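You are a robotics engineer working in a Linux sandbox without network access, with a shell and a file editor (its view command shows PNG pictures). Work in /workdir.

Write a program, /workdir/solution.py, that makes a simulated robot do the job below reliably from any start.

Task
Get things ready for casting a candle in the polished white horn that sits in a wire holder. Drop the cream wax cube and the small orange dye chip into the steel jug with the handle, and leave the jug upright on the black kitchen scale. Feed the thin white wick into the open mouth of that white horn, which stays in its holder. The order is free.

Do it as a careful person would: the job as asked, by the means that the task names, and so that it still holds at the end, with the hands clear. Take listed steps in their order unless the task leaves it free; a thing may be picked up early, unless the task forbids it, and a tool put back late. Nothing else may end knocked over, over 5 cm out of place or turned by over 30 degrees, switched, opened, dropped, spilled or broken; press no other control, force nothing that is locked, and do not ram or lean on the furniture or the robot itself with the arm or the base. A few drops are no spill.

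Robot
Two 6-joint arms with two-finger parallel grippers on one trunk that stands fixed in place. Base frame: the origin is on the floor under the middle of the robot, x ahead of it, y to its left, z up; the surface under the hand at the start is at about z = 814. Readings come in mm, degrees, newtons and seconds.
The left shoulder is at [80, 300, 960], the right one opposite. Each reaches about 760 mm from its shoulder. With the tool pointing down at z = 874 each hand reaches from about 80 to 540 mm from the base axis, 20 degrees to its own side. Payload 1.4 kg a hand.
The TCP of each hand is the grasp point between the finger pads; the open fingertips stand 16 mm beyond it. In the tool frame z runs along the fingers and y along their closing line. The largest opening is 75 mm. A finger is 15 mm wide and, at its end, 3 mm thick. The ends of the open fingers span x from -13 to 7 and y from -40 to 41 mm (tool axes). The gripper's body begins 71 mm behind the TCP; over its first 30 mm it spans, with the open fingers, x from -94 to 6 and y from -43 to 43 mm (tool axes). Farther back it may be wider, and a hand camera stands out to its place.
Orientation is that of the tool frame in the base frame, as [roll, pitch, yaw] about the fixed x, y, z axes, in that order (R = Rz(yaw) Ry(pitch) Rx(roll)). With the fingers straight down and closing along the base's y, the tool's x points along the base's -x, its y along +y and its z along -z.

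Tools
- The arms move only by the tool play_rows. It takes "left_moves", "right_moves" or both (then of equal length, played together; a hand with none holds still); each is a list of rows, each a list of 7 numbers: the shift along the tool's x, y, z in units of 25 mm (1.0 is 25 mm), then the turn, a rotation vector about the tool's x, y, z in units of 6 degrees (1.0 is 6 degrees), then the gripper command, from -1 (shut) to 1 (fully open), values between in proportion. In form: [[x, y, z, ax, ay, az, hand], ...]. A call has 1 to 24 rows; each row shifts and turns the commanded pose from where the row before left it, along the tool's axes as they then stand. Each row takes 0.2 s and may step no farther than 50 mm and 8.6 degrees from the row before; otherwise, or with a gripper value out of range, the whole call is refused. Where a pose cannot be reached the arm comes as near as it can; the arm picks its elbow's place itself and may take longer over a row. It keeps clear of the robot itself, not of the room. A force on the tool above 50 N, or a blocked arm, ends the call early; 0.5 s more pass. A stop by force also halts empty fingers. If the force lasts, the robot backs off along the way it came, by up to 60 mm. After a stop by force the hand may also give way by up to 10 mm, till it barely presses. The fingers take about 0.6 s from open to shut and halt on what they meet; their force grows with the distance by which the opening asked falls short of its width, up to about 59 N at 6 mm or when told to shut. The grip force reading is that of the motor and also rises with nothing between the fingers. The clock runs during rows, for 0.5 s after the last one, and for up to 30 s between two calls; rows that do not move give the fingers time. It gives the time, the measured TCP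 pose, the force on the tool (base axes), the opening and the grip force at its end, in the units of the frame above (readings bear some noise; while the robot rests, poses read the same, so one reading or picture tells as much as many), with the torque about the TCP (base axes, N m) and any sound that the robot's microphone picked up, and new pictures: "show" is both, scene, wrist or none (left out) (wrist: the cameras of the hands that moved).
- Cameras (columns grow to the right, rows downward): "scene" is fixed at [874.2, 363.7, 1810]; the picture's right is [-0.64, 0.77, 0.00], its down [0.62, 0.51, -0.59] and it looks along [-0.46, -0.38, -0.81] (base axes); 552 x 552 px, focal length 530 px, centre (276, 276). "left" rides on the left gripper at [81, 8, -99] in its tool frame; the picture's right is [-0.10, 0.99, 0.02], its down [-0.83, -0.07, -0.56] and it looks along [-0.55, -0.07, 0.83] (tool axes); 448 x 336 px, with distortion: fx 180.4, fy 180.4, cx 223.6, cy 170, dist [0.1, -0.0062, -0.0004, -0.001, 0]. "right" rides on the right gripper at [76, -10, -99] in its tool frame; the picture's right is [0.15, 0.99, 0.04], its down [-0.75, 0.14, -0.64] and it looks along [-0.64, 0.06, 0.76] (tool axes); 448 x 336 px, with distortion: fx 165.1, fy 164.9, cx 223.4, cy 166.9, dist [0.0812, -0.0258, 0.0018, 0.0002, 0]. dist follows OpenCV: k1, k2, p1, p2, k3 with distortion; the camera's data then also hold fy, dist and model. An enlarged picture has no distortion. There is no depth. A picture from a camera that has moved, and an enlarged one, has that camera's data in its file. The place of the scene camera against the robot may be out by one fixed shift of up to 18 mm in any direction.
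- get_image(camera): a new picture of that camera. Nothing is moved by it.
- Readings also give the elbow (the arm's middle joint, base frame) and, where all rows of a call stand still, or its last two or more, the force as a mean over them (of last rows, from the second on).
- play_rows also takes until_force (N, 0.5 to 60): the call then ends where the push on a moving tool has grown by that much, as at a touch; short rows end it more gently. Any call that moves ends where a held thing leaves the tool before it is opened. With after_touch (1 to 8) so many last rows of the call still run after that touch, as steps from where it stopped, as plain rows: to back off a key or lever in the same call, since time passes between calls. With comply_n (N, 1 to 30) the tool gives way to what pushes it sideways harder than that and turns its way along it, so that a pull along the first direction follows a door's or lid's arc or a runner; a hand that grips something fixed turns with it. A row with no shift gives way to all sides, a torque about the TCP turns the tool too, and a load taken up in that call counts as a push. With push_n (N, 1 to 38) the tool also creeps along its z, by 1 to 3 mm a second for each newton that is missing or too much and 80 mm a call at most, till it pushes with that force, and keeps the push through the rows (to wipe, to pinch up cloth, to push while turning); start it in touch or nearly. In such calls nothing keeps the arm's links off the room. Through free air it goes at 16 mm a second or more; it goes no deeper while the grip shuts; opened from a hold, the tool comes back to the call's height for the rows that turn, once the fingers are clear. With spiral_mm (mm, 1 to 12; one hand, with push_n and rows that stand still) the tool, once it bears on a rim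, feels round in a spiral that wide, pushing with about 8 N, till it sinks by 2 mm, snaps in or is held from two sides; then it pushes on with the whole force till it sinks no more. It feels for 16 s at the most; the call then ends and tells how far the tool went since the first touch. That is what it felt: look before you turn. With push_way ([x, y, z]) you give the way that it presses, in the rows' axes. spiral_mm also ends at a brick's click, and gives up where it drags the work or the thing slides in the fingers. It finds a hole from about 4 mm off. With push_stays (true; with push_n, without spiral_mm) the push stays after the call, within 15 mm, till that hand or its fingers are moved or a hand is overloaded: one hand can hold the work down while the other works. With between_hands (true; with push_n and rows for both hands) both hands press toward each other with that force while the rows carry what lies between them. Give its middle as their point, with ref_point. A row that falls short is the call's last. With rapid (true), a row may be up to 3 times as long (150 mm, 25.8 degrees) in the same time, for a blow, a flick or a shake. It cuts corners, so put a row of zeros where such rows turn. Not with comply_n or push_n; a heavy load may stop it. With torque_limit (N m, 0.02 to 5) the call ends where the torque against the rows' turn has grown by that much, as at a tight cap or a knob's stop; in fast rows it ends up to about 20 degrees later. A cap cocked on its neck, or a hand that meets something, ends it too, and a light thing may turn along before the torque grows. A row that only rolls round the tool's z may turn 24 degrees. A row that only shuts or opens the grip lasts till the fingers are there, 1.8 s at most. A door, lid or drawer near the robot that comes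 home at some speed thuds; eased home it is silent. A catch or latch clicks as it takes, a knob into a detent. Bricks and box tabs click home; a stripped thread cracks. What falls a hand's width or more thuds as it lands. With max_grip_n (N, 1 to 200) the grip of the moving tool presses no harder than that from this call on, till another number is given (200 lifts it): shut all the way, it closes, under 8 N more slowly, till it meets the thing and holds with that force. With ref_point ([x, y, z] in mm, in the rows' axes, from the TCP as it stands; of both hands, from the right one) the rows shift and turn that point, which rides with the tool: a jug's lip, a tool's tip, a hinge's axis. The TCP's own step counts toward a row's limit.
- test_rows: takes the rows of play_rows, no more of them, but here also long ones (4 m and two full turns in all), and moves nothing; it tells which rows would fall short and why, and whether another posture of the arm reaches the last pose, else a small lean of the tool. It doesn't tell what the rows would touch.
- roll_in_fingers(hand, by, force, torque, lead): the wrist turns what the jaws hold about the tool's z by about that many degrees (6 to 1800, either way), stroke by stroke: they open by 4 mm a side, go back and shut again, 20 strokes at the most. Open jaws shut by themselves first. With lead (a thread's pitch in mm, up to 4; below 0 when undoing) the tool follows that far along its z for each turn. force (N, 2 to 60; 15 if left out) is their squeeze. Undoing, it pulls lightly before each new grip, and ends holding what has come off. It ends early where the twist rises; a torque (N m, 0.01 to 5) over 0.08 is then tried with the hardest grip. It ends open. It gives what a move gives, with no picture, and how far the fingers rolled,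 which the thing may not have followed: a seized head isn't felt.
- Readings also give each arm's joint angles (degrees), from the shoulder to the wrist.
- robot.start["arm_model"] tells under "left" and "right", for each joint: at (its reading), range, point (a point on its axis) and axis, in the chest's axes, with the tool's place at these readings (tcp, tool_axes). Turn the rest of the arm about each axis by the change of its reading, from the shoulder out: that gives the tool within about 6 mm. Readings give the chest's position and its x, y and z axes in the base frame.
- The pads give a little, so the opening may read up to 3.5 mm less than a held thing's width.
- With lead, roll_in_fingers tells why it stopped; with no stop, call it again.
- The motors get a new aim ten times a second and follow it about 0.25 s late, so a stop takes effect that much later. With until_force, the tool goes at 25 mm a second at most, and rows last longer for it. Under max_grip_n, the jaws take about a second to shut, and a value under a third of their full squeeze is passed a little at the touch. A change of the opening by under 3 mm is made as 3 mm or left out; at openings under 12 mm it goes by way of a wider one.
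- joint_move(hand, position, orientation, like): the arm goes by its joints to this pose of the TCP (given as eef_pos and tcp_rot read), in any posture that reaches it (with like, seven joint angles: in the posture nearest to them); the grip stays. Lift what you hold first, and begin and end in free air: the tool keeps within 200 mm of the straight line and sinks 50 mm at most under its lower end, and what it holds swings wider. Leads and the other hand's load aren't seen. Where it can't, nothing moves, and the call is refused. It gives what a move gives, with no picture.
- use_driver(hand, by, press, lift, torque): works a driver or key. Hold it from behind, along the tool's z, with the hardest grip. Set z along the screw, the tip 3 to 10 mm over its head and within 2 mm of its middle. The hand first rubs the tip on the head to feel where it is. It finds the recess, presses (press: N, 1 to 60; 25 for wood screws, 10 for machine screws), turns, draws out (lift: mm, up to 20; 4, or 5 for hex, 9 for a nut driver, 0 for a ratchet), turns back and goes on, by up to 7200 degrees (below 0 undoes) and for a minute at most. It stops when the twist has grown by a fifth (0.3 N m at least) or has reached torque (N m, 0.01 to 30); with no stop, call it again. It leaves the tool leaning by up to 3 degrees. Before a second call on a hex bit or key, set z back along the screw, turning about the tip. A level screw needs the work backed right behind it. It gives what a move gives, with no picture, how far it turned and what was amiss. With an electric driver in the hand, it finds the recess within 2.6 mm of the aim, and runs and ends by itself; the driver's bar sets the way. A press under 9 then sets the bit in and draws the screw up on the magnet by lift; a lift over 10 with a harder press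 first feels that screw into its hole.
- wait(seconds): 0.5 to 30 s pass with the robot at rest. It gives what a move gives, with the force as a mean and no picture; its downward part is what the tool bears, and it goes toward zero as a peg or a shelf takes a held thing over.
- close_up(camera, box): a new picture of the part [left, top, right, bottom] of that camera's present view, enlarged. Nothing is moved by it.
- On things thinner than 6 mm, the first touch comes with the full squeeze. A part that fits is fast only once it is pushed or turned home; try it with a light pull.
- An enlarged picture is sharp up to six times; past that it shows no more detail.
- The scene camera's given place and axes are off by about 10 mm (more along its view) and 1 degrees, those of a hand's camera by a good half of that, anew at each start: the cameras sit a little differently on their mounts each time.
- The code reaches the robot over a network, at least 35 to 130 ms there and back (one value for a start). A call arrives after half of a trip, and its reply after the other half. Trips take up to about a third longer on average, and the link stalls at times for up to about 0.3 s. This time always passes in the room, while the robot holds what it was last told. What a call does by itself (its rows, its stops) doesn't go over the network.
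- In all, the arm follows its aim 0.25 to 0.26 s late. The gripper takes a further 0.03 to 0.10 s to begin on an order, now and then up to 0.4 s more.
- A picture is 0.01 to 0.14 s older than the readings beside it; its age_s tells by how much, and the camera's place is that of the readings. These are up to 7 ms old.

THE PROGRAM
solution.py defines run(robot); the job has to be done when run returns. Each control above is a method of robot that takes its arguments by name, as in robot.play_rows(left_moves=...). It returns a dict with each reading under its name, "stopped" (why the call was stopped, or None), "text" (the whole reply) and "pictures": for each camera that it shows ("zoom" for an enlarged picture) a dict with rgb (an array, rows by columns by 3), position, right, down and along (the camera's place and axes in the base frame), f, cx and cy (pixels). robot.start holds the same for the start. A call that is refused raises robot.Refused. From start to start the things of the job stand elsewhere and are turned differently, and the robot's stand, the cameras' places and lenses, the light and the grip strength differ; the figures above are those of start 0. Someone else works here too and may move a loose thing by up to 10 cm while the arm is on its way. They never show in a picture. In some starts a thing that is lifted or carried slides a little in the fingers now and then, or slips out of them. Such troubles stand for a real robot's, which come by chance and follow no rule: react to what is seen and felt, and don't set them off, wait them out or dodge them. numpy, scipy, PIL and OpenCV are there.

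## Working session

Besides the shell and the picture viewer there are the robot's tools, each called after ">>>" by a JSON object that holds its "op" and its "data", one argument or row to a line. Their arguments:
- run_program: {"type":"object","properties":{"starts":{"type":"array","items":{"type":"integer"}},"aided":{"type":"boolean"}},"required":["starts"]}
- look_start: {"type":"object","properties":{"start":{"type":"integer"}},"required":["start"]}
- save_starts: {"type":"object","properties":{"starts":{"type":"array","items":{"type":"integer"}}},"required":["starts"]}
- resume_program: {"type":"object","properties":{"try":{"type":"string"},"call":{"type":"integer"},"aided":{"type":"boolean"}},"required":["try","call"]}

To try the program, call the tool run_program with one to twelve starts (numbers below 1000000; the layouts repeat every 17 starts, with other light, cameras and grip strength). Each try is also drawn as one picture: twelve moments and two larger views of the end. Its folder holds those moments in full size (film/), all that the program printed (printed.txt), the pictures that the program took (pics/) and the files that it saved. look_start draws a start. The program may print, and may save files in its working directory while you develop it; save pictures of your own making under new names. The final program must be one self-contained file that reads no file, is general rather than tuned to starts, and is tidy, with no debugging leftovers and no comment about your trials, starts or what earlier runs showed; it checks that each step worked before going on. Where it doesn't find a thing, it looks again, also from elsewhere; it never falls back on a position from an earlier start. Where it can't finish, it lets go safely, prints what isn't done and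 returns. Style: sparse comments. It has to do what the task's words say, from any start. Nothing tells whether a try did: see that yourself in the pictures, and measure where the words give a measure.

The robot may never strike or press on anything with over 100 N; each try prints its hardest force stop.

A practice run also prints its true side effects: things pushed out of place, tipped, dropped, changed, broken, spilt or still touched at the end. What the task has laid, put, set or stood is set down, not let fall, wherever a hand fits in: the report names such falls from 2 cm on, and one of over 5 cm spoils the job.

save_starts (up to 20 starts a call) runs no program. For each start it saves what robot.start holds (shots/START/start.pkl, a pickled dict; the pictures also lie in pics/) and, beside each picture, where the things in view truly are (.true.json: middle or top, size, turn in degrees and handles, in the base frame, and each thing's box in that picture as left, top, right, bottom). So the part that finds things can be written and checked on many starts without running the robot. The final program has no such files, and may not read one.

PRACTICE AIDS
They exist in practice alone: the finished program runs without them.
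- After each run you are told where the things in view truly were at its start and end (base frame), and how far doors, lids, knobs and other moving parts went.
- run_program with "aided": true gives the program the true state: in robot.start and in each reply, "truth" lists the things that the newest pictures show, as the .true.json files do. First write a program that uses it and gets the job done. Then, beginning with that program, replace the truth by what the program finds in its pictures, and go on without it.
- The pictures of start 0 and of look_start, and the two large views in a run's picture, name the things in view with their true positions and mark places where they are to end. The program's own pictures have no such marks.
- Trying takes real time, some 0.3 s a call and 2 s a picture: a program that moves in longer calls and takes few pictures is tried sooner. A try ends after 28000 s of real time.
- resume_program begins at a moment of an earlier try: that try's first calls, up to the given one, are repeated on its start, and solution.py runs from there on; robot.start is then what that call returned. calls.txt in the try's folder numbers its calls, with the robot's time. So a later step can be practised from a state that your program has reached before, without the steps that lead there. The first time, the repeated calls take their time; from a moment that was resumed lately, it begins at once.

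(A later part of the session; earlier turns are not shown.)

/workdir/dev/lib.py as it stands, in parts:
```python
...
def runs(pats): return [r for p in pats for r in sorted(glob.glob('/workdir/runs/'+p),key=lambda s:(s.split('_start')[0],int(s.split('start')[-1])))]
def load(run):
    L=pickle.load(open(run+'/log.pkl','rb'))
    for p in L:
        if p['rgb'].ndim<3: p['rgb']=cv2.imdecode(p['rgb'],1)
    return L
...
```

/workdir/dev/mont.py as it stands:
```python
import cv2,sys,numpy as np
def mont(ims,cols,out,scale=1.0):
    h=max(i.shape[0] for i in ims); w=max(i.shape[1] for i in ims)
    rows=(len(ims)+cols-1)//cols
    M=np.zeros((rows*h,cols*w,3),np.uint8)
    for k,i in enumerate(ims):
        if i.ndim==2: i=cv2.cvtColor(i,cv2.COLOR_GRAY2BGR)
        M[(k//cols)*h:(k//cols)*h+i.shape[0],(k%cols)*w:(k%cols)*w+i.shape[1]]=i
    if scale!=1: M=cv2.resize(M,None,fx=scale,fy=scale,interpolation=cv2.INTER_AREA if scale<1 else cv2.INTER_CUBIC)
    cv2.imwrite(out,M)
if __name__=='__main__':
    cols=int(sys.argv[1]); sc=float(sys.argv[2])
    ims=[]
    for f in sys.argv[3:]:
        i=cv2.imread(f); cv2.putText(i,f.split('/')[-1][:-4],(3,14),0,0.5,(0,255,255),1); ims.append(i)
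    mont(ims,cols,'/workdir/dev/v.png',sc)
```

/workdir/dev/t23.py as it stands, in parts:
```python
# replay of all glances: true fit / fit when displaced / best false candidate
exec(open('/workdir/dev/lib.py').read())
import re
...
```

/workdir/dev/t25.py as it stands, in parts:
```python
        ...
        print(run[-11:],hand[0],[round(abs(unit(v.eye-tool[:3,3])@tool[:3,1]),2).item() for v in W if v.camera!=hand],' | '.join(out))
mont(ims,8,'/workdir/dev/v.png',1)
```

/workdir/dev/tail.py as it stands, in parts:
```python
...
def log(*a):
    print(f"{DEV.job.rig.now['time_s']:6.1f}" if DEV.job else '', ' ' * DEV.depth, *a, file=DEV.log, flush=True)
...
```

>>> {"op": "run_program", "data": {
  "starts": [41,43,44,45,46,47,48,49,50,34,35,36],
  "aided": true
}}

```text
start 41: the program ran to its end; ended at 180 s after 149 calls; force stops 0; side effects: none; picture: runs/013_start41/film.png
truly, at the start (base frame, mm): wax cube middle [420.0, -21.0, 812.0], turned -68.0 degrees; big wax jug middle [483.0, 286.0, 863.0], turned 151.0 degrees; dye chip middle [544.0, 92.0, 804.0], turned 135.0 degrees; kitchen scale pan top [537.0, -118.0, 817.0], turned -79.0 degrees; tabbed wick middle [651.0, -20.0, 851.0], turned -104.0 degrees; polished horn middle [817.0, 11.0, 938.0], turned 6.0 degrees; kitchen scale tare button middle [451.0, -189.0, 818.0], slid to -0.0 (shut 0.0, open 2.0); funnel middle [510.0, -387.0, 859.0], turned -176.0 degrees; cow horn middle [381.0, -537.0, 817.0], turned -108.0 degrees; kitchen scale middle [521.0, -122.0, 808.0], turned -79.0 degrees; linseed oil bottle middle [583.0, 442.0, 870.0], turned -175.0 degrees; oil bottle cap middle [583.0, 442.0, 936.0], turned -175.0 degrees; dye tray middle [649.0, 274.0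, 804.0], turned -95.0 degrees; slotted wick bar middle [650.0, -252.0, 802.0], turned -102.0 degrees; slotted wick bar middle [663.0, -121.0, 802.0], turned -92.0 degrees; lighter button middle [706.0, -180.0, 823.0], slid to -0.0 (shut 0.0, open 6.0)
truly, at the end (base frame, mm): wax cube middle [546.0, -114.0, 834.0], turned -36.0 degrees; big wax jug middle [529.0, -98.0, 880.0], turned 119.0 degrees; dye chip middle [536.0, -109.0, 851.0], turned -176.0 degrees; kitchen scale pan top [537.0, -118.0, 817.0], turned -79.0 degrees; tabbed wick middle [723.0, 3.0, 983.0], turned -128.0 degrees; polished horn middle [817.0, 11.0, 938.0], turned 6.0 degrees; oil bottle cap middle [583.0, 442.0, 936.0], turned -175.0 degrees; cow horn middle [381.0, -537.0, 817.0], turned -108.0 degrees; funnel middle [510.0, -387.0, 859.0], turned -176.0 degrees; linseed oil bottle middle [583.0, 442.0, 870.0], turned -175.0 degrees; kitchen scale tare button middle [451.0, -189.0, 818.0], slid to -0.0 (shut 0.0, open 2.0); kitchen scale middle [521.0, -122.0, 808.0], turned -79.0 degrees; dye tray middle [649.0, 274.0, 804.0], turned -95.0 degrees; slotted wick bar middle [650.0, -252.0, 802.0], turned -102.0 degrees
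truly, parts that move: kitchen scale tare button slides from 0 (shut) to 2 (open) mm: -0 at the start, -0 to -0 on the way, -0 at the end; lighter button slides from 0 (shut) to 6 (open) mm: -0 at the start, -0 to -0 on the way, -0 at the end; lighter safety slide slides from 0 (shut) to 6 (open) mm: -0 at the start, -0 to -0 on the way, -0 at the end
Done.

start 43: the program ran to its end; ended at 190 s after 148 calls; force stops 0; side effects: none; picture: runs/013_start43/film.png
truly, at the start (base frame, mm): wax cube middle [529.0, -270.0, 798.0], turned -150.0 degrees; big wax jug middle [653.0, -99.0, 847.0], turned 60.0 degrees; dye chip middle [534.0, -218.0, 791.0], turned 137.0 degrees; kitchen scale pan top [452.0, -434.0, 803.0], turned -112.0 degrees; tabbed wick middle [607.0, -405.0, 836.0], turned -130.0 degrees; polished horn middle [793.0, -470.0, 920.0], turned -22.0 degrees; kitchen scale middle [437.0, -428.0, 795.0], turned -112.0 degrees; kitchen scale tare button middle [344.0, -445.0, 804.0], slid to -0.0 (shut 0.0, open 2.0); slotted wick bar middle [581.0, -472.0, 789.0], turned -127.0 degrees; oil bottle cap middle [682.0, -315.0, 919.0], turned -168.0 degrees; linseed oil bottle middle [682.0, -315.0, 855.0], turned -168.0 degrees; slotted wick bar middle [507.0, -561.0, 789.0], turned -132.0 degrees; lighter safety slide middle [585.0, -528.0, 807.0], slid to -0.0 (shut 0.0, open 6.0); long lighter middle [559.0, -559.0, 796.0], turned -130.0 degrees; lighter button middle [568.0, -548.0, 809.0], slid to -0.0 (shut 0.0, open 6.0); candle snuffer middle [626.0, -582.0, 803.0], turned -137.0 degrees
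truly, at the end (base frame, mm): wax cube middle [468.0, -442.0, 819.0], turned -122.0 degrees; big wax jug middle [476.0, -430.0, 864.0], turned 14.0 degrees; dye chip middle [485.0, -454.0, 812.0], turned 58.0 degrees; kitchen scale pan top [452.0, -434.0, 803.0], turned -112.0 degrees; polished horn middle [793.0, -470.0, 920.0], turned -22.0 degrees; kitchen scale tare button middle [344.0, -445.0, 804.0], slid to -0.0 (shut 0.0, open 2.0); kitchen scale middle [437.0, -428.0, 795.0], turned -112.0 degrees; oil bottle cap middle [682.0, -315.0, 919.0], turned -168.0 degrees; slotted wick bar middle [581.0, -472.0, 789.0], turned -127.0 degrees; slotted wick bar middle [507.0, -561.0, 789.0], turned -132.0 degrees; lighter button middle [568.0, -548.0, 809.0], slid to -0.0 (shut 0.0, open 6.0); lighter safety slide middle [585.0, -528.0, 807.0], slid to -0.0 (shut 0.0, open 6.0); linseed oil bottle middle [682.0, -315.0, 855.0], turned -168.0 degrees; long lighter middle [559.0, -559.0, 796.0], turned -130.0 degrees; cow horn middle [125.0, -646.0, 804.0], turned -143.0 degrees
truly, parts that move: kitchen scale tare button slides from 0 (shut) to 2 (open) mm: -0 at the start, -0 to -0 on the way, -0 at the end; lighter safety slide slides from 0 (shut) to 6 (open) mm: -0 at the start, -0 to -0 on the way, -0 at the end; lighter button slides from 0 (shut) to 6 (open) mm: -0 at the start, -0 to -0 on the way, -0 at the end
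Done.

start 44: the program ran to its end; ended at 217 s after 182 calls; force stops 0; side effects: none; picture: runs/013_start44/film.png
truly, at the start (base frame, mm): wax cube middle [508.0, 1.0, 816.0], turned -99.0 degrees; big wax jug middle [412.0, 298.0, 866.0], turned -147.0 degrees; dye chip middle [353.0, 79.0, 808.0], turned 170.0 degrees; kitchen scale pan top [445.0, -186.0, 820.0], turned -80.0 degrees; tabbed wick middle [578.0, -64.0, 854.0], turned -95.0 degrees; polished horn middle [740.0, 13.0, 941.0], turned 22.0 degrees; kitchen scale tare button middle [357.0, -254.0, 821.0], slid to -0.0 (shut 0.0, open 2.0); kitchen scale middle [428.0, -189.0, 812.0], turned -80.0 degrees; linseed oil bottle middle [533.0, -443.0, 873.0], turned -68.0 degrees; oil bottle cap middle [533.0, -443.0, 939.0], turned -68.0 degrees; slotted wick bar middle [592.0, -272.0, 806.0], turned -82.0 degrees; cow horn middle [350.0, -581.0, 821.0], turned -102.0 degrees; slotted wick bar middle [565.0, -137.0, 806.0], turned 109.0 degrees; lighter button middle [621.0, -203.0, 826.0], slid to -0.0 (shut 0.0, open 6.0); dye tray middle [532.0, 221.0, 807.0], turned -57.0 degrees; lighter safety slide middle [620.0, -177.0, 825.0], slid to -0.0 (shut 0.0, open 6.0)
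truly, at the end (base frame, mm): big wax jug middle [422.0, -174.0, 883.0], turned 159.0 degrees; dye chip middle [442.0, -193.0, 854.0], turned 125.0 degrees; kitchen scale pan top [445.0, -186.0, 820.0], turned -80.0 degrees; polished horn middle [740.0, 13.0, 941.0], turned 22.0 degrees; oil bottle cap middle [533.0, -443.0, 939.0], turned -68.0 degrees; kitchen scale tare button middle [357.0, -254.0, 821.0], slid to -0.0 (shut 0.0, open 2.0); linseed oil bottle middle [533.0, -443.0, 873.0], turned -68.0 degrees; funnel middle [397.0, 546.0, 863.0], turned -6.0 degrees; cow horn middle [350.0, -581.0, 821.0], turned -102.0 degrees; kitchen scale middle [428.0, -189.0, 812.0], turned -80.0 degrees; dye tray middle [532.0, 221.0, 807.0], turned -57.0 degrees; slotted wick bar middle [592.0, -272.0, 806.0], turned -82.0 degrees; stirring stick middle [503.0, 576.0, 806.0], turned -84.0 degrees; lighter button middle [621.0, -203.0, 826.0], slid to -0.0 (shut 0.0, open 6.0); lighter safety slide middle [620.0, -177.0, 825.0], slid to -0.0 (shut 0.0, open 6.0); slotted wick bar middle [565.0, -137.0, 806.0], turned 109.0 degrees
truly, parts that move: kitchen scale tare button slides from 0 (shut) to 2 (open) mm: -0 at the start, -0 to -0 on the way, -0 at the end; lighter button slides from 0 (shut) to 6 (open) mm: -0 at the start, -0 to -0 on the way, -0 at the end; lighter safety slide slides from 0 (shut) to 6 (open) mm: -0 at the start, -0 to -0 on the way, -0 at the end
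Done.

start 45: the program ran to its end; ended at 190 s after 143 calls; force stops 0; side effects: none; picture: runs/013_start45/film.png
truly, at the start (base frame, mm): wax cube middle [471.0, 41.0, 819.0], turned 21.0 degrees; big wax jug middle [372.0, 222.0, 869.0], turned 124.0 degrees; dye chip middle [420.0, 132.0, 811.0], turned 52.0 degrees; kitchen scale pan top [445.0, -138.0, 823.0], turned -86.0 degrees; tabbed wick middle [558.0, -23.0, 858.0], turned -81.0 degrees; polished horn middle [704.0, 78.0, 944.0], turned -8.0 degrees; dye tray middle [479.0, 305.0, 810.0], turned -99.0 degrees; kitchen scale tare button middle [350.0, -197.0, 824.0], slid to -0.0 (shut 0.0, open 2.0); kitchen scale middle [428.0, -139.0, 815.0], turned -86.0 degrees; slotted wick bar middle [555.0, -268.0, 809.0], turned -98.0 degrees; wax tray middle [688.0, 275.0, 815.0], turned -75.0 degrees; cow horn middle [346.0, -562.0, 824.0], turned -99.0 degrees; lighter button middle [605.0, -173.0, 829.0], slid to -0.0 (shut 0.0, open 6.0); lighter safety slide middle [603.0, -146.0, 828.0], slid to -0.0 (shut 0.0, open 6.0); slotted wick bar middle [560.0, -107.0, 809.0], turned -83.0 degrees; long lighter middle [606.0, -187.0, 816.0], turned -86.0 degrees
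truly, at the end (base frame, mm): wax cube middle [460.0, -122.0, 840.0], turned 27.0 degrees; big wax jug middle [438.0, -114.0, 886.0], turned 113.0 degrees; kitchen scale pan top [445.0, -138.0, 823.0], turned -86.0 degrees; tabbed wick middle [611.0, 94.0, 990.0], turned -73.0 degrees; polished horn middle [704.0, 78.0, 944.0], turned -8.0 degrees; kitchen scale tare button middle [350.0, -197.0, 824.0], slid to -0.0 (shut 0.0, open 2.0); cow horn middle [346.0, -562.0, 824.0], turned -99.0 degrees; dye tray middle [479.0, 305.0, 810.0], turned -99.0 degrees; kitchen scale middle [428.0, -139.0, 815.0], turned -86.0 degrees; slotted wick bar middle [555.0, -268.0, 809.0], turned -98.0 degrees; stirring stick middle [521.0, 572.0, 809.0], turned -72.0 degrees; lighter button middle [605.0, -173.0, 829.0], slid to -0.0 (shut 0.0, open 6.0); lighter safety slide middle [603.0, -146.0, 828.0], slid to -0.0 (shut 0.0, open 6.0); long lighter middle [606.0, -187.0, 816.0], turned -86.0 degrees; slotted wick bar middle [560.0, -107.0, 809.0], turned -83.0 degrees; wax tray middle [688.0, 275.0, 815.0], turned -75.0 degrees
truly, parts that move: kitchen scale tare button slides from 0 (shut) to 2 (open) mm: -0 at the start, -0 to -0 on the way, -0 at the end; lighter button slides from 0 (shut) to 6 (open) mm: -0 at the start, -0 to -0 on the way, -0 at the end; lighter safety slide slides from 0 (shut) to 6 (open) mm: -0 at the start, -0 to -0 on the way, -0 at the end
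Done.

start 46: the program ran to its end; ended at 198 s after 151 calls; force stops 0; side effects: none; picture: runs/013_start46/film.png
truly, at the start (base frame, mm): wax cube middle [396.0, 38.0, 820.0], turned 107.0 degrees; big wax jug middle [524.0, 146.0, 870.0], turned 99.0 degrees; dye chip middle [586.0, -41.0, 812.0], turned -60.0 degrees; kitchen scale pan top [514.0, -200.0, 825.0], turned -90.0 degrees; tabbed wick middle [619.0, -94.0, 859.0], turned -82.0 degrees; polished horn middle [796.0, -5.0, 945.0], turned -9.0 degrees; kitchen scale tare button middle [415.0, -253.0, 826.0], slid to -0.0 (shut 0.0, open 2.0); funnel middle [471.0, -430.0, 867.0], turned -109.0 degrees; kitchen scale middle [496.0, -200.0, 816.0], turned -90.0 degrees; slotted wick bar middle [611.0, -323.0, 810.0], turned 78.0 degrees; cow horn middle [354.0, -589.0, 825.0], turned -108.0 degrees; dye tray middle [638.0, 231.0, 811.0], turned -73.0 degrees; slotted wick bar middle [631.0, -170.0, 810.0], turned -91.0 degrees; lighter button middle [680.0, -254.0, 830.0], slid to -0.0 (shut 0.0, open 6.0); lighter safety slide middle [686.0, -228.0, 829.0], slid to -0.0 (shut 0.0, open 6.0); long lighter middle [677.0, -268.0, 817.0], turned -103.0 degrees
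truly, at the end (base frame, mm): wax cube middle [515.0, -218.0, 842.0], turned 107.0 degrees; big wax jug middle [522.0, -183.0, 887.0], turned 47.0 degrees; kitchen scale pan top [514.0, -200.0, 825.0], turned -90.0 degrees; polished horn middle [796.0, -4.0, 945.0], turned -9.0 degrees; funnel middle [471.0, -430.0, 867.0], turned -109.0 degrees; kitchen scale tare button middle [415.0, -253.0, 826.0], slid to -0.0 (shut 0.0, open 2.0); cow horn middle [354.0, -589.0, 825.0], turned -108.0 degrees; kitchen scale middle [496.0, -200.0, 816.0], turned -90.0 degrees; slotted wick bar middle [611.0, -323.0, 810.0], turned 78.0 degrees; dye tray middle [638.0, 231.0, 811.0], turned -73.0 degrees; lighter button middle [680.0, -254.0, 830.0], slid to -0.0 (shut 0.0, open 6.0); slotted wick bar middle [631.0, -170.0, 810.0], turned -91.0 degrees; lighter safety slide middle [686.0, -228.0, 829.0], slid to -0.0 (shut 0.0, open 6.0)
truly, parts that move: kitchen scale tare button slides from 0 (shut) to 2 (open) mm: -0 at the start, -0 to -0 on the way, -0 at the end; lighter button slides from 0 (shut) to 6 (open) mm: -0 at the start, -0 to -0 on the way, -0 at the end; lighter safety slide slides from 0 (shut) to 6 (open) mm: -0 at the start, -0 to -0 on the way, -0 at the end
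Done.

start 47: the program ran to its end; ended at 186 s after 145 calls; force stops 0; side effects: none; picture: runs/013_start47/film.png
truly, at the start (base frame, mm): wax cube middle [354.0, 30.0, 815.0], turned -164.0 degrees; big wax jug middle [367.0, 205.0, 866.0], turned 152.0 degrees; dye chip middle [424.0, 55.0, 808.0], turned 65.0 degrees; kitchen scale pan top [473.0, -161.0, 820.0], turned -83.0 degrees; tabbed wick middle [568.0, -11.0, 855.0], turned -83.0 degrees; polished horn middle [743.0, 89.0, 941.0], turned 17.0 degrees; kitchen scale tare button middle [381.0, -225.0, 821.0], slid to -0.0 (shut 0.0, open 2.0); funnel middle [443.0, 424.0, 863.0], turned 74.0 degrees; dye tray middle [505.0, 268.0, 807.0], turned -134.0 degrees; kitchen scale middle [456.0, -163.0, 812.0], turned -83.0 degrees; cow horn middle [396.0, -552.0, 821.0], turned -98.0 degrees; slotted wick bar middle [602.0, -229.0, 805.0], turned -101.0 degrees; lighter button middle [646.0, -154.0, 826.0], slid to -0.0 (shut 0.0, open 6.0); slotted wick bar middle [600.0, -89.0, 805.0], turned -81.0 degrees; lighter safety slide middle [644.0, -127.0, 824.0], slid to -0.0 (shut 0.0, open 6.0); long lighter middle [648.0, -169.0, 813.0], turned -84.0 degrees
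truly, at the end (base frame, mm): wax cube middle [493.0, -170.0, 837.0], turned -125.0 degrees; big wax jug middle [460.0, -151.0, 883.0], turned 149.0 degrees; dye chip middle [448.0, -147.0, 830.0], turned 105.0 degrees; kitchen scale pan top [473.0, -161.0, 820.0], turned -83.0 degrees; polished horn middle [743.0, 89.0, 941.0], turned 17.0 degrees; funnel middle [443.0, 424.0, 863.0], turned 74.0 degrees; kitchen scale tare button middle [381.0, -225.0, 821.0], slid to -0.0 (shut 0.0, open 2.0); cow horn middle [396.0, -552.0, 821.0], turned -98.0 degrees; dye tray middle [505.0, 268.0, 807.0], turned -134.0 degrees; kitchen scale middle [456.0, -163.0, 812.0], turned -83.0 degrees; slotted wick bar middle [602.0, -229.0, 805.0], turned -101.0 degrees; stirring stick middle [495.0, 594.0, 805.0], turned -68.0 degrees; lighter button middle [646.0, -154.0, 826.0], slid to -0.0 (shut 0.0, open 6.0)
truly, parts that move: kitchen scale tare button slides from 0 (shut) to 2 (open) mm: -0 at the start, -0 to -0 on the way, -0 at the end; lighter button slides from 0 (shut) to 6 (open) mm: -0 at the start, -0 to -0 on the way, -0 at the end; lighter safety slide slides from 0 (shut) to 6 (open) mm: -0 at the start, -0 to -0 on the way, -0 at the end
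Done.

start 48: the program ran to its end; ended at 172 s after 143 calls; force stops 0; side effects: none; picture: runs/013_start48/film.png
truly, at the start (base frame, mm): wax cube middle [445.0, 102.0, 804.0], turned 70.0 degrees; big wax jug middle [385.0, 268.0, 853.0], turned 119.0 degrees; dye chip middle [484.0, 11.0, 797.0], turned 163.0 degrees; kitchen scale pan top [457.0, -126.0, 809.0], turned -102.0 degrees; tabbed wick middle [586.0, 29.0, 842.0], turned -86.0 degrees; polished horn middle [750.0, 127.0, 925.0], turned 0.0 degrees; dye tray middle [525.0, 281.0, 796.0], turned -67.0 degrees; kitchen scale tare button middle [353.0, -156.0, 810.0], slid to -0.0 (shut 0.0, open 2.0); cow horn middle [387.0, -498.0, 809.0], turned -100.0 degrees; funnel middle [536.0, -414.0, 850.0], turned -130.0 degrees; linseed oil bottle middle [455.0, 484.0, 860.0], turned -73.0 degrees; kitchen scale middle [441.0, -122.0, 800.0], turned -102.0 degrees; wax tray middle [673.0, 341.0, 800.0], turned -94.0 degrees; slotted wick bar middle [612.0, -210.0, 794.0], turned -85.0 degrees; lighter button middle [639.0, -121.0, 814.0], slid to -0.0 (shut 0.0, open 6.0); slotted wick bar middle [590.0, -71.0, 794.0], turned -94.0 degrees
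truly, at the end (base frame, mm): wax cube middle [486.0, -131.0, 827.0], turned 75.0 degrees; big wax jug middle [451.0, -105.0, 869.0], turned 120.0 degrees; dye chip middle [460.0, -124.0, 818.0], turned 172.0 degrees; kitchen scale pan top [457.0, -126.0, 809.0], turned -102.0 degrees; tabbed wick middle [659.0, 126.0, 970.0], turned -85.0 degrees; polished horn middle [750.0, 127.0, 925.0], turned 0.0 degrees; oil bottle cap middle [455.0, 484.0, 924.0], turned -73.0 degrees; linseed oil bottle middle [455.0, 484.0, 860.0], turned -73.0 degrees; cow horn middle [387.0, -498.0, 809.0], turned -100.0 degrees; funnel middle [536.0, -414.0, 850.0], turned -130.0 degrees; kitchen scale tare button middle [353.0, -156.0, 810.0], slid to -0.0 (shut 0.0, open 2.0); dye tray middle [525.0, 281.0, 796.0], turned -67.0 degrees; kitchen scale middle [441.0, -122.0, 800.0], turned -102.0 degrees; slotted wick bar middle [612.0, -210.0, 794.0], turned -85.0 degrees; wax tray middle [673.0, 341.0, 800.0], turned -94.0 degrees
truly, parts that move: kitchen scale tare button slides from 0 (shut) to 2 (open) mm: -0 at the start, -0 to -0 on the way, -0 at the end; lighter button slides from 0 (shut) to 6 (open) mm: -0 at the start, -0 to -0 on the way, -0 at the end; lighter safety slide slides from 0 (shut) to 6 (open) mm: -0 at the start, -0 to -0 on the way, -0 at the end
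Done.

start 49: the program ran to its end; ended at 212 s after 174 calls; force stops 0; side effects: none; picture: runs/013_start49/film.png
truly, at the start (base frame, mm): wax cube middle [341.0, 73.0, 805.0], turned -149.0 degrees; big wax jug middle [435.0, 187.0, 855.0], turned 131.0 degrees; dye chip middle [417.0, -47.0, 798.0], turned -7.0 degrees; kitchen scale pan top [433.0, -200.0, 810.0], turned -110.0 degrees; tabbed wick middle [545.0, -83.0, 844.0], turned -91.0 degrees; polished horn middle [736.0, -64.0, 930.0], turned 8.0 degrees; kitchen scale tare button middle [323.0, -215.0, 811.0], slid to -0.0 (shut 0.0, open 2.0); kitchen scale middle [417.0, -194.0, 802.0], turned -110.0 degrees; slotted wick bar middle [533.0, -301.0, 795.0], turned -98.0 degrees; lighter button middle [578.0, -256.0, 816.0], slid to -0.0 (shut 0.0, open 6.0); dye tray middle [570.0, 229.0, 797.0], turned -98.0 degrees; lighter safety slide middle [581.0, -230.0, 814.0], slid to -0.0 (shut 0.0, open 6.0); slotted wick bar middle [546.0, -184.0, 795.0], turned -93.0 degrees; long lighter middle [576.0, -271.0, 802.0], turned -96.0 degrees; candle snuffer middle [631.0, -267.0, 810.0], turned -93.0 degrees; cow horn middle [255.0, -589.0, 811.0], turned -110.0 degrees
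truly, at the end (base frame, mm): big wax jug middle [427.0, -174.0, 872.0], turned 111.0 degrees; dye chip middle [400.0, -196.0, 819.0], turned 29.0 degrees; kitchen scale pan top [433.0, -200.0, 810.0], turned -110.0 degrees; tabbed wick middle [644.0, -78.0, 975.0], turned -101.0 degrees; polished horn middle [736.0, -63.0, 930.0], turned 9.0 degrees; kitchen scale tare button middle [323.0, -215.0, 811.0], slid to -0.0 (shut 0.0, open 2.0); kitchen scale middle [417.0, -194.0, 802.0], turned -110.0 degrees; cow horn middle [255.0, -589.0, 811.0], turned -110.0 degrees; slotted wick bar middle [533.0, -301.0, 795.0], turned -98.0 degrees; lighter button middle [578.0, -256.0, 816.0], slid to -0.0 (shut 0.0, open 6.0); lighter safety slide middle [581.0, -230.0, 814.0], slid to -0.0 (shut 0.0, open 6.0); dye tray middle [570.0, 229.0, 797.0], turned -98.0 degrees; long lighter middle [576.0, -271.0, 802.0], turned -96.0 degrees; slotted wick bar middle [546.0, -184.0, 795.0], turned -93.0 degrees; candle snuffer middle [631.0, -267.0, 810.0], turned -93.0 degrees; stirring stick middle [575.0, 565.0, 795.0], turned -119.0 degrees
truly, parts that move: kitchen scale tare button slides from 0 (shut) to 2 (open) mm: -0 at the start, -0 to -0 on the way, -0 at the end; lighter button slides from 0 (shut) to 6 (open) mm: -0 at the start, -0 to -0 on the way, -0 at the end; lighter safety slide slides from 0 (shut) to 6 (open) mm: -0 at the start, -0 to -0 on the way, -0 at the end
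Done.

start 50: the program ran to its end; ended at 188 s after 150 calls; force stops 0; side effects: none; picture: runs/013_start50/film.png
truly, at the start (base frame, mm): wax cube middle [324.0, -81.0, 812.0], turned -51.0 degrees; big wax jug middle [392.0, 227.0, 861.0], turned -90.0 degrees; dye chip middle [431.0, -62.0, 804.0], turned -126.0 degrees; kitchen scale pan top [417.0, -214.0, 817.0], turned -82.0 degrees; tabbed wick middle [556.0, -86.0, 850.0], turned -78.0 degrees; polished horn middle [707.0, -45.0, 935.0], turned -13.0 degrees; kitchen scale tare button middle [328.0, -278.0, 818.0], slid to -0.0 (shut 0.0, open 2.0); kitchen scale middle [400.0, -216.0, 808.0], turned -82.0 degrees; funnel middle [433.0, 446.0, 858.0], turned 40.0 degrees; slotted wick bar middle [543.0, -301.0, 802.0], turned -97.0 degrees; dye tray middle [546.0, 149.0, 803.0], turned -114.0 degrees; lighter button middle [592.0, -240.0, 822.0], slid to -0.0 (shut 0.0, open 6.0); slotted wick bar middle [560.0, -179.0, 802.0], turned -99.0 degrees; lighter safety slide middle [596.0, -215.0, 821.0], slid to -0.0 (shut 0.0, open 6.0); long lighter middle [589.0, -255.0, 809.0], turned -100.0 degrees; stirring stick middle [568.0, 532.0, 802.0], turned -96.0 degrees
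truly, at the end (base frame, mm): wax cube middle [433.0, -199.0, 835.0], turned 180.0 degrees; big wax jug middle [425.0, -227.0, 878.0], turned -57.0 degrees; dye chip middle [416.0, -209.0, 826.0], turned -72.0 degrees; kitchen scale pan top [417.0, -214.0, 817.0], turned -82.0 degrees; tabbed wick middle [620.0, -34.0, 980.0], turned -64.0 degrees; polished horn middle [707.0, -46.0, 935.0], turned -13.0 degrees; kitchen scale tare button middle [328.0, -278.0, 818.0], slid to -0.0 (shut 0.0, open 2.0); funnel middle [433.0, 446.0, 858.0], turned 40.0 degrees; kitchen scale middle [400.0, -216.0, 808.0], turned -82.0 degrees; cow horn middle [276.0, -593.0, 817.0], turned -108.0 degrees; slotted wick bar middle [543.0, -301.0, 802.0], turned -97.0 degrees; lighter button middle [592.0, -240.0, 822.0], slid to -0.0 (shut 0.0, open 6.0); lighter safety slide middle [596.0, -215.0, 821.0], slid to -0.0 (shut 0.0, open 6.0); slotted wick bar middle [560.0, -179.0, 802.0], turned -99.0 degrees; long lighter middle [589.0, -255.0, 809.0], turned -100.0 degrees; dye tray middle [546.0, 149.0, 803.0], turned -114.0 degrees
truly, parts that move: kitchen scale tare button slides from 0 (shut) to 2 (open) mm: -0 at the start, -0 to -0 on the way, -0 at the end; lighter button slides from 0 (shut) to 6 (open) mm: -0 at the start, -0 to -0 on the way, -0 at the end; lighter safety slide slides from 0 (shut) to 6 (open) mm: -0 at the start, -0 to -0 on the way, -0 at the end
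Done.

start 34: the program ran to its end; ended at 187 s after 147 calls; force stops 0; side effects: none; picture: runs/013_start34/film.png
truly, at the start (base frame, mm): wax cube middle [528.0, -94.0, 827.0], turned 95.0 degrees; big wax jug middle [381.0, 222.0, 877.0], turned 32.0 degrees; dye chip middle [354.0, 27.0, 819.0], turned -167.0 degrees; kitchen scale pan top [498.0, -264.0, 832.0], turned -66.0 degrees; tabbed wick middle [586.0, -122.0, 866.0], turned -102.0 degrees; polished horn middle [755.0, -25.0, 953.0], turned -14.0 degrees; kitchen scale tare button middle [429.0, -352.0, 833.0], slid to -0.0 (shut 0.0, open 2.0); kitchen scale middle [482.0, -271.0, 823.0], turned -66.0 degrees; dye tray middle [527.0, 173.0, 818.0], turned -126.0 degrees; stirring stick middle [565.0, 486.0, 817.0], turned -68.0 degrees; slotted wick bar middle [623.0, -326.0, 817.0], turned -87.0 degrees; slotted wick bar middle [613.0, -207.0, 817.0], turned -82.0 degrees; lighter button middle [661.0, -301.0, 837.0], slid to -0.0 (shut 0.0, open 6.0); lighter safety slide middle [663.0, -274.0, 836.0], slid to -0.0 (shut 0.0, open 6.0); long lighter middle [661.0, -316.0, 824.0], turned -93.0 degrees; wax tray middle [723.0, 156.0, 823.0], turned -91.0 degrees
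truly, at the end (base frame, mm): wax cube middle [496.0, -246.0, 853.0], turned 96.0 degrees; big wax jug middle [526.0, -266.0, 895.0], turned -6.0 degrees; dye chip middle [502.0, -271.0, 841.0], turned -144.0 degrees; kitchen scale pan top [498.0, -264.0, 832.0], turned -66.0 degrees; tabbed wick middle [664.0, -5.0, 998.0], turned -95.0 degrees; polished horn middle [755.0, -25.0, 953.0], turned -14.0 degrees; kitchen scale tare button middle [429.0, -352.0, 833.0], slid to -0.0 (shut 0.0, open 2.0); kitchen scale middle [482.0, -271.0, 823.0], turned -66.0 degrees; dye tray middle [527.0, 173.0, 818.0], turned -126.0 degrees; stirring stick middle [565.0, 486.0, 817.0], turned -68.0 degrees; cow horn middle [401.0, -665.0, 832.0], turned -99.0 degrees; slotted wick bar middle [623.0, -326.0, 817.0], turned -87.0 degrees; lighter button middle [661.0, -301.0, 837.0], slid to -0.0 (shut 0.0, open 6.0); slotted wick bar middle [613.0, -207.0, 817.0], turned -82.0 degrees; lighter safety slide middle [663.0, -274.0, 836.0], slid to -0.0 (shut 0.0, open 6.0); long lighter middle [661.0, -316.0, 824.0], turned -93.0 degrees
truly, parts that move: kitchen scale tare button slides from 0 (shut) to 2 (open) mm: -0 at the start, -0 to -0 on the way, -0 at the end; lighter button slides from 0 (shut) to 6 (open) mm: -0 at the start, -0 to -0 on the way, -0 at the end; lighter safety slide slides from 0 (shut) to 6 (open) mm: -0 at the start, -0 to -0 on the way, -0 at the end
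Done.

start 35: the program ran to its end; ended at 189 s after 152 calls; force stops 0; side effects: none; picture: runs/013_start35/film.png
truly, at the start (base frame, mm): wax cube middle [475.0, -39.0, 847.0], turned -13.0 degrees; big wax jug middle [395.0, 144.0, 898.0], turned 136.0 degrees; dye chip middle [514.0, 41.0, 839.0], turned -120.0 degrees; kitchen scale pan top [402.0, -294.0, 852.0], turned -105.0 degrees; tabbed wick middle [541.0, -162.0, 887.0], turned -101.0 degrees; polished horn middle [746.0, -120.0, 975.0], turned -16.0 degrees; kitchen scale middle [385.0, -289.0, 843.0], turned -105.0 degrees; kitchen scale tare button middle [291.0, -320.0, 853.0], slid to -0.0 (shut 0.0, open 2.0); slotted wick bar middle [554.0, -252.0, 837.0], turned 87.0 degrees; slotted wick bar middle [535.0, -404.0, 837.0], turned -67.0 degrees; funnel middle [485.0, 339.0, 895.0], turned -89.0 degrees; lighter button middle [594.0, -294.0, 858.0], slid to -0.0 (shut 0.0, open 6.0); lighter safety slide middle [597.0, -267.0, 856.0], slid to -0.0 (shut 0.0, open 6.0); long lighter middle [592.0, -309.0, 844.0], turned -96.0 degrees; candle snuffer middle [643.0, -352.0, 852.0], turned -96.0 degrees; dye tray middle [565.0, 205.0, 838.0], turned -85.0 degrees
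truly, at the end (base frame, mm): big wax jug middle [409.0, -267.0, 916.0], turned 62.0 degrees; kitchen scale pan top [402.0, -294.0, 852.0], turned -105.0 degrees; tabbed wick middle [655.0, -98.0, 1022.0], turned -86.0 degrees; polished horn middle [746.0, -120.0, 975.0], turned -16.0 degrees; kitchen scale tare button middle [291.0, -320.0, 853.0], slid to -0.0 (shut 0.0, open 2.0); funnel middle [485.0, 339.0, 895.0], turned -89.0 degrees; kitchen scale middle [385.0, -289.0, 843.0], turned -105.0 degrees; oil bottle cap middle [439.0, -577.0, 974.0], turned 146.0 degrees; linseed oil bottle middle [439.0, -577.0, 906.0], turned 146.0 degrees; slotted wick bar middle [535.0, -404.0, 837.0], turned -67.0 degrees; slotted wick bar middle [554.0, -252.0, 837.0], turned 87.0 degrees; lighter button middle [594.0, -294.0, 858.0], slid to -0.0 (shut 0.0, open 6.0); lighter safety slide middle [597.0, -267.0, 856.0], slid to -0.0 (shut 0.0, open 6.0); dye tray middle [565.0, 205.0, 838.0], turned -85.0 degrees; long lighter middle [592.0, -309.0, 844.0], turned -96.0 degrees; cow horn middle [255.0, -671.0, 852.0], turned -110.0 degrees
truly, parts that move: kitchen scale tare button slides from 0 (shut) to 2 (open) mm: -0 at the start, -0 to -0 on the way, -0 at the end; lighter button slides from 0 (shut) to 6 (open) mm: -0 at the start, -0 to -0 on the way, -0 at the end; lighter safety slide slides from 0 (shut) to 6 (open) mm: -0 at the start, -0 to -0 on the way, -0 at the end
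Done.

start 36: the program ran to its end; ended at 188 s after 145 calls; force stops 0; side effects: none; picture: runs/013_start36/film.png
truly, at the start (base frame, mm): wax cube middle [480.0, 32.0, 806.0], turned 11.0 degrees; big wax jug middle [406.0, 165.0, 855.0], turned -52.0 degrees; dye chip middle [380.0, 43.0, 798.0], turned -122.0 degrees; kitchen scale pan top [435.0, -207.0, 810.0], turned -108.0 degrees; tabbed wick middle [541.0, -120.0, 844.0], turned -104.0 degrees; polished horn middle [710.0, -55.0, 929.0], turned -18.0 degrees; kitchen scale tare button middle [327.0, -226.0, 811.0], slid to -0.0 (shut 0.0, open 2.0); kitchen scale middle [419.0, -202.0, 802.0], turned -108.0 degrees; funnel middle [446.0, 420.0, 852.0], turned -159.0 degrees; slotted wick bar middle [535.0, -369.0, 796.0], turned -78.0 degrees; slotted wick bar middle [554.0, -193.0, 796.0], turned -94.0 degrees; dye tray middle [566.0, 218.0, 797.0], turned -144.0 degrees; lighter button middle [601.0, -236.0, 816.0], slid to -0.0 (shut 0.0, open 6.0); lighter safety slide middle [604.0, -210.0, 815.0], slid to -0.0 (shut 0.0, open 6.0); long lighter middle [599.0, -250.0, 803.0], turned -98.0 degrees; candle snuffer middle [635.0, -332.0, 811.0], turned -97.0 degrees
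truly, at the end (base frame, mm): wax cube middle [430.0, -200.0, 827.0], turned -102.0 degrees; big wax jug middle [415.0, -218.0, 872.0], turned -134.0 degrees; dye chip middle [428.0, -210.0, 844.0], turned 170.0 degrees; kitchen scale pan top [435.0, -207.0, 810.0], turned -108.0 degrees; tabbed wick middle [624.0, -35.0, 974.0], turned -99.0 degrees; polished horn middle [710.0, -55.0, 929.0], turned -18.0 degrees; funnel middle [446.0, 420.0, 852.0], turned -159.0 degrees; kitchen scale tare button middle [327.0, -226.0, 811.0], slid to -0.0 (shut 0.0, open 2.0); kitchen scale middle [419.0, -202.0, 802.0], turned -108.0 degrees; slotted wick bar middle [535.0, -369.0, 796.0], turned -78.0 degrees; cow horn middle [263.0, -590.0, 811.0], turned -110.0 degrees; oil bottle cap middle [571.0, 115.0, 927.0], turned -5.0 degrees; lighter button middle [601.0, -236.0, 816.0], slid to -0.0 (shut 0.0, open 6.0); slotted wick bar middle [554.0, -193.0, 796.0], turned -94.0 degrees; dye tray middle [566.0, 218.0, 797.0], turned -144.0 degrees; lighter safety slide middle [604.0, -210.0, 815.0], slid to -0.0 (shut 0.0, open 6.0)
truly, parts that move: kitchen scale tare button slides from 0 (shut) to 2 (open) mm: -0 at the start, -0 to -0 on the way, -0 at the end; lighter button slides from 0 (shut) to 6 (open) mm: -0 at the start, -0 to -0 on the way, -0 at the end; lighter safety slide slides from 0 (shut) to 6 (open) mm: -0 at the start, -0 to -0 on the way, -0 at the end
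Done.
```

```bash
cd /workdir && cat dev/lib.py | head -60; ls runs/013_start43 runs/013_start43/film; for s in 44 49; do echo "--- $s"; grep -E "==|cands|Trouble|!!" runs/013_start$s/log.txt | cut -c1-220; done
```

```text
import os
os.environ['OPENBLAS_NUM_THREADS']='1'
import glob,pickle,sys,time,itertools
for _f in sorted(glob.glob('/workdir/src/*.py')): exec(compile(open(_f).read(),_f,'exec'))
sys.path.insert(0,'/workdir/dev')
from mont import mont
cv2.setNumThreads(1)
np.set_printoptions(precision=1,suppress=True,linewidth=220)
def runs(pats): return [r for p in pats for r in sorted(glob.glob('/workdir/runs/'+p),key=lambda s:(s.split('_start')[0],int(s.split('start')[-1])))]
def load(run):
    L=pickle.load(open(run+'/log.pkl','rb'))
    for p in L:
        if p['rgb'].ndim<3: p['rgb']=cv2.imdecode(p['rgb'],1)
    return L
def mkview(p):
    v=View(p,p['cam'],p['now'],bool(p['box'])); v.tag=p['tag']; v.truth=p.get('truth'); return v
def bgr(v): return v.rgb[...,::-1].copy()
def dots(im,uv,c=(0,255,0),r=1):
    for u in np.reshape(uv,(-1,2)): cv2.circle(im,tuple(np.clip(u*8,-9e4,9e4).round().astype(int)),int(r*8),c,-1,cv2.LINE_AA,3)
def upright(v,im): return cv2.resize(im,(336,336),interpolation=cv2.INTER_AREA) if v.camera=='scene' else im[::-1,::-1].copy()
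def true_jug(T):
    J=T['big wax jug']; c=np.array(J['centre'])-level(J['yaw'])*(J['size'][0]-J['size'][1])/2; c[2]=J['foot_top_z'][1]
    return c,J['yaw'],J['size'][2]
def true_mouth(T):
    H=T['polished horn']; m=np.array(H['centre'])+level(H['yaw'])*(-H['size'][0]/2+H['size'][1]/2); m[2]=H['foot_top_z'][1]
    return m,H['yaw']
def later(cal,L,rx,reg=True):
    import re; out=[]
    for p in L[25:]:
        if re.fullmatch(rx,p['tag']):
            v=mkview(p); cal.add(v); out.append(v)
            if reg and v.camera!='scene' and v.stance.sheet is None: cal.register(v)
    return out
def survey_of(run):
    """cal + survey views for both kinds of log"""
    if not os.path.exists(run+'/cal.pkl'):
        L=load(run); st=dict(L[0]['now'],pictures={p['cam']:p for p in L[:3]}); cal=Calibration(st)
        n=next(i for i,p in enumerate(L) if i>3 and p['cam']=='scene' and p['box'])+1
        V=[mkview(p) for p in L[3:n]]
        for v in V: cal.add(v)
        cal.solve(); pickle.dump((cal,[None]*3+V),open(run+'/cal.pkl','wb'))
    cal,V=pickle.load(open(run+'/cal.pkl','rb'))
    return cal,V[3:],V[-1].truth
def pics(cal,L,idx):
    out=[mkview(L[i]) for i in idx]
    for v in out: cal.add(v)
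    return out
def crop(v,im,P,mm,n=160):
    uv=v.project(P); r=mm/v.pixel_mm(P); s=n/(2*r)*(1 if v.camera=='scene' else -1)
    return cv2.warpAffine(im,np.array([[s,0,n/2-s*uv[0]],[0,s,n/2-s*uv[1]]]),(n,n),flags=cv2.INTER_CUBIC)
runs/013_start43:
calls.txt
film
film.png
log.pkl
log.txt
pics
printed.txt
solution.py

runs/013_start43/film:
00_0s.png
01_12s.png
02_36s.png
03_48s.png
04_66s.png
05_81s.png
06_97s.png
07_111s.png
08_133s.png
09_148s.png
10_174s.png
11_190s.png
--- 44
   3.3  == survey call 1 pic 3
  20.7  cands jug 24 [429.5 308.9 927.2] fit 0.61 err [-1.3 -1.4 -0.8] dyaw 5
  20.7  cands horn 24 [ 666.5  -17.  1028.3] fit 0.39 err [ 3.4  1.1 -3.7] | [ 937.9 -156.   990.5] fit 0.10 err [ 274.9 -137.9  -41.5]
  20.7  cands scale 24 [ 429.1 -188.   818.1] fit 0.69 err [ 1.1  1.  -1.9] | [361.1 582.1 818.1] fit 0.07 err [-66.9 771.1  -1.9]
  20.7  cands wick 24 [579.2 -64.8 801.1] fit 0.73 err [ 1.2 -0.8 -1.9] | [494.8 645.5 801.1] fit 0.07 err [-83.2 709.5  -1.9]
  20.7  cands wax cube 24 [508.7   0.8 813.7] fit 0.52 err [ 0.7 -0.2 -2.3] dyaw -1 size [26.1 25.8 25.2] | [ 408.6 -574.5  814.2] fit 0.31 err [ -99.4 -575.5   -1.8] dyaw -1 size [28.1 27.8 26.2]
  20.7  cands dye chip 24 [354.   80.  805.9] fit 0.72 err [ 1.   1.  -2.1] dyaw 10 size [14.  14.   9.6]
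  20.7  == wick call 30 pic 27
  73.8   cands wick sr [680.6 -16.5 801.1] fit 0.08 err [  27.6   -0.5 -133.9] | [624.1 -65.8 801.1] fit 0.07 err [ -28.9  -49.8 -133.9]
  73.8  == wax cube call 61 pic 38
 101.7    !! call 82 ['heard: thud']
 104.8   cands wax cube slr [421.3 248.6 811.9] fit 0.45 err [ -0.7 -54.4  -8.1] dyaw -23 size [26.3 26.8 21.6]
 104.8   == back call 86 pic 50
 112.6   == survey call 90 pic 50
 131.0   cands jug 24 [428.9 308.2 927.9] fit 0.61 err [-1.9 -2.1 -0.1] dyaw 3
 131.0   cands horn 24 [ 663.9  -17.3 1028.8] fit 0.37 err [ 0.8  0.8 -3.2] | [ 355.   239.9 1032.6] fit 0.15 err [-308.   258.     0.6]
 131.0   cands scale 24 [ 426.7 -186.7  818.1] fit 0.69 err [-1.3  2.3 -1.9] | [427.2 574.8 818.1] fit 0.10 err [ -0.8 763.8  -1.9]
 131.0   cands wax cube 24 [ 402.9 -575.6  813.5] fit 0.33 err [ -19.1 -878.6   -6.5] dyaw -2 size [27.2 28.1 24.7] | [ 761.3 -517.8  812.6] fit 0.23 err [ 339.3 -820.8   -7.4] dyaw -44 size [26.9 27.9 23. ]
 131.0   cands dye chip 24 [354.   80.  805.9] fit 0.64 err [ 1.   1.  -2.1] dyaw 10 size [14.  14.   9.6] | [ 519.6 -439.   806. ] fit 0.26 err [ 166.6 -518.    -2. ] dyaw 10 size [13.7 13.3  9.7]
 131.0  == dye chip call 119 pic 74
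 168.8   cands dye chip slr [466.1 297.5 805.6] fit 0.05 err [ 29.1  -8.5 -31.4] dyaw 1 size [13.7 14.   9. ] | [431.  352.6 806.1] fit 0.05 err [ -6.   46.6 -30.9] dyaw 5 size [14.2 13.7 10. ]
 168.8  == jug call 144 pic 86
 198.1   cands scale slr [ 429.7 -184.8  818.1] fit 0.41 err [ 1.7  4.2 -1.9]
 216.8  == back call 182 pic 101
--- 49
   3.2  == survey call 1 pic 3
  19.7  cands jug 24 [449.1 171.7 917. ] fit 0.74 err [-0.4  1.3 -1. ] dyaw -2 | [ 440.4 -687.1  923.5] fit 0.16 err [  -9.  -857.5    5.5] dyaw -94
  19.7  cands horn 24 [ 657.4  -74.4 1017.7] fit 0.42 err [ 3.6  1.2 -3.3] | [ 657.5  -74.4 1017.6] fit 0.42 err [ 3.7  1.1 -3.4]
  19.7  cands scale 24 [ 416.6 -192.3  809.9] fit 0.64 err [-0.4  1.7 -0.1]
  19.7  cands wick 24 [544.5 -83.2 792.9] fit 0.84 err [-0.5 -0.2 -0.1] | [900.  108.  792.9] fit 0.16 err [355.  191.   -0.1]
  19.7  cands wax cube 24 [341.7  73.6 805.1] fit 0.49 err [0.7 0.6 0.1] dyaw -2 size [26.7 26.4 24.5] | [ 314.4 -602.7  805.2] fit 0.40 err [ -26.6 -675.7    0.2] dyaw -27 size [30.8 29.9 24.7]
  19.7  cands dye chip 24 [417.4 -46.2 797.5] fit 0.60 err [ 0.4  0.8 -0.5] dyaw 4 size [11.9 12.8  9.2]
  19.7  == wick call 30 pic 27
  68.9   cands wick sl [605.2 -72.5 792.9] fit 0.19 err [ -38.8    5.5 -131.1] | [587.2 -79.  792.9] fit 0.13 err [ -56.8   -1.  -131.1]
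  68.9  == wax cube call 57 pic 38
 103.0   cands wax cube sr [572.3 197.  804.9] fit 0.37 err [107.3  29.   -5.1] dyaw -3 size [28.5 28.8 24. ]
 103.0   == back call 82 pic 49
 112.1   == survey call 86 pic 49
 130.0   cands jug 24 [449.4 171.3 917.2] fit 0.73 err [-0.1  0.9 -0.8] dyaw -0
 130.0   cands horn 24 [ 656.1  -73.9 1016.9] fit 0.42 err [ 2.1  2.1 -4.1] | [717.9 426.  952.5] fit 0.14 err [ 63.9 502.  -68.5]
 130.0   cands scale 24 [ 415.8 -192.5  809.9] fit 0.65 err [-1.2  1.5 -0.1] | [ 911.1 -437.8  809.9] fit 0.03 err [ 494.1 -243.8   -0.1]
 130.0   cands wax cube 24 [ 311.9 -595.9  804.9] fit 0.42 err [-153.1 -763.9   -5.1] dyaw 35 size [26.  26.8 24. ] | [907.3 141.3 806.3] fit 0.34 err [442.3 -26.7  -3.7] dyaw -25 size [28.7 28.3 26.8]
 130.0   cands dye chip 24 [417.9 -46.7 797.5] fit 0.62 err [ 0.9  0.3 -0.5] dyaw 5 size [12.  13.   9.3] | [918.   22.  797.7] fit 0.25 err [501.   69.   -0.3] dyaw 7 size [14.  14.   9.6]
 130.0  == dye chip call 115 pic 73
 164.6    !! call 134 ['heard: thud, thud']
 167.7   cands dye chip sr [469.7 257.3 797.7] fit 0.00 err [ 51.7 101.3  -4.3] dyaw 35 size [13.9 13.8  9.6]
 167.7  == jug call 137 pic 84
 194.8   cands scale slr [ 417.7 -191.8  809.9] fit 0.49 err [ 0.7  2.2 -0.1] | [ 539.9 -231.7  809.9] fit 0.09 err [122.9 -37.7  -0.1]
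 212.2  == back call 174 pic 99
```

```bash
cd /workdir
cat > dev/endwick.py <<'E'
# scene zoom taken after the wick was let go, for each run
exec(open('/workdir/dev/lib.py').read())
ims=[]
for run in runs(sys.argv[1:]):
    L=pickle.load(open(run+'/log.pkl','rb'))
    c=[p for p in L if p['tag']=='wick' and p['cam']=='scene']
    if not c: continue
    p=c[-1]; im=cv2.imdecode(p['rgb'],1)[...,::-1].copy()
    im=cv2.resize(im,(276,276),interpolation=cv2.INTER_AREA); cv2.putText(im,run.split('start')[-1],(4,18),0,.6,(0,255,255),2); ims.append(im)
while len(ims)%4: ims.append(ims[0]*0)
cv2.imwrite('/workdir/dev/v.png',np.vstack([np.hstack(ims[i:i+4]) for i in range(0,len(ims),4)]))
E
python dev/endwick.py '013_*'
```

```text
(no output)
```

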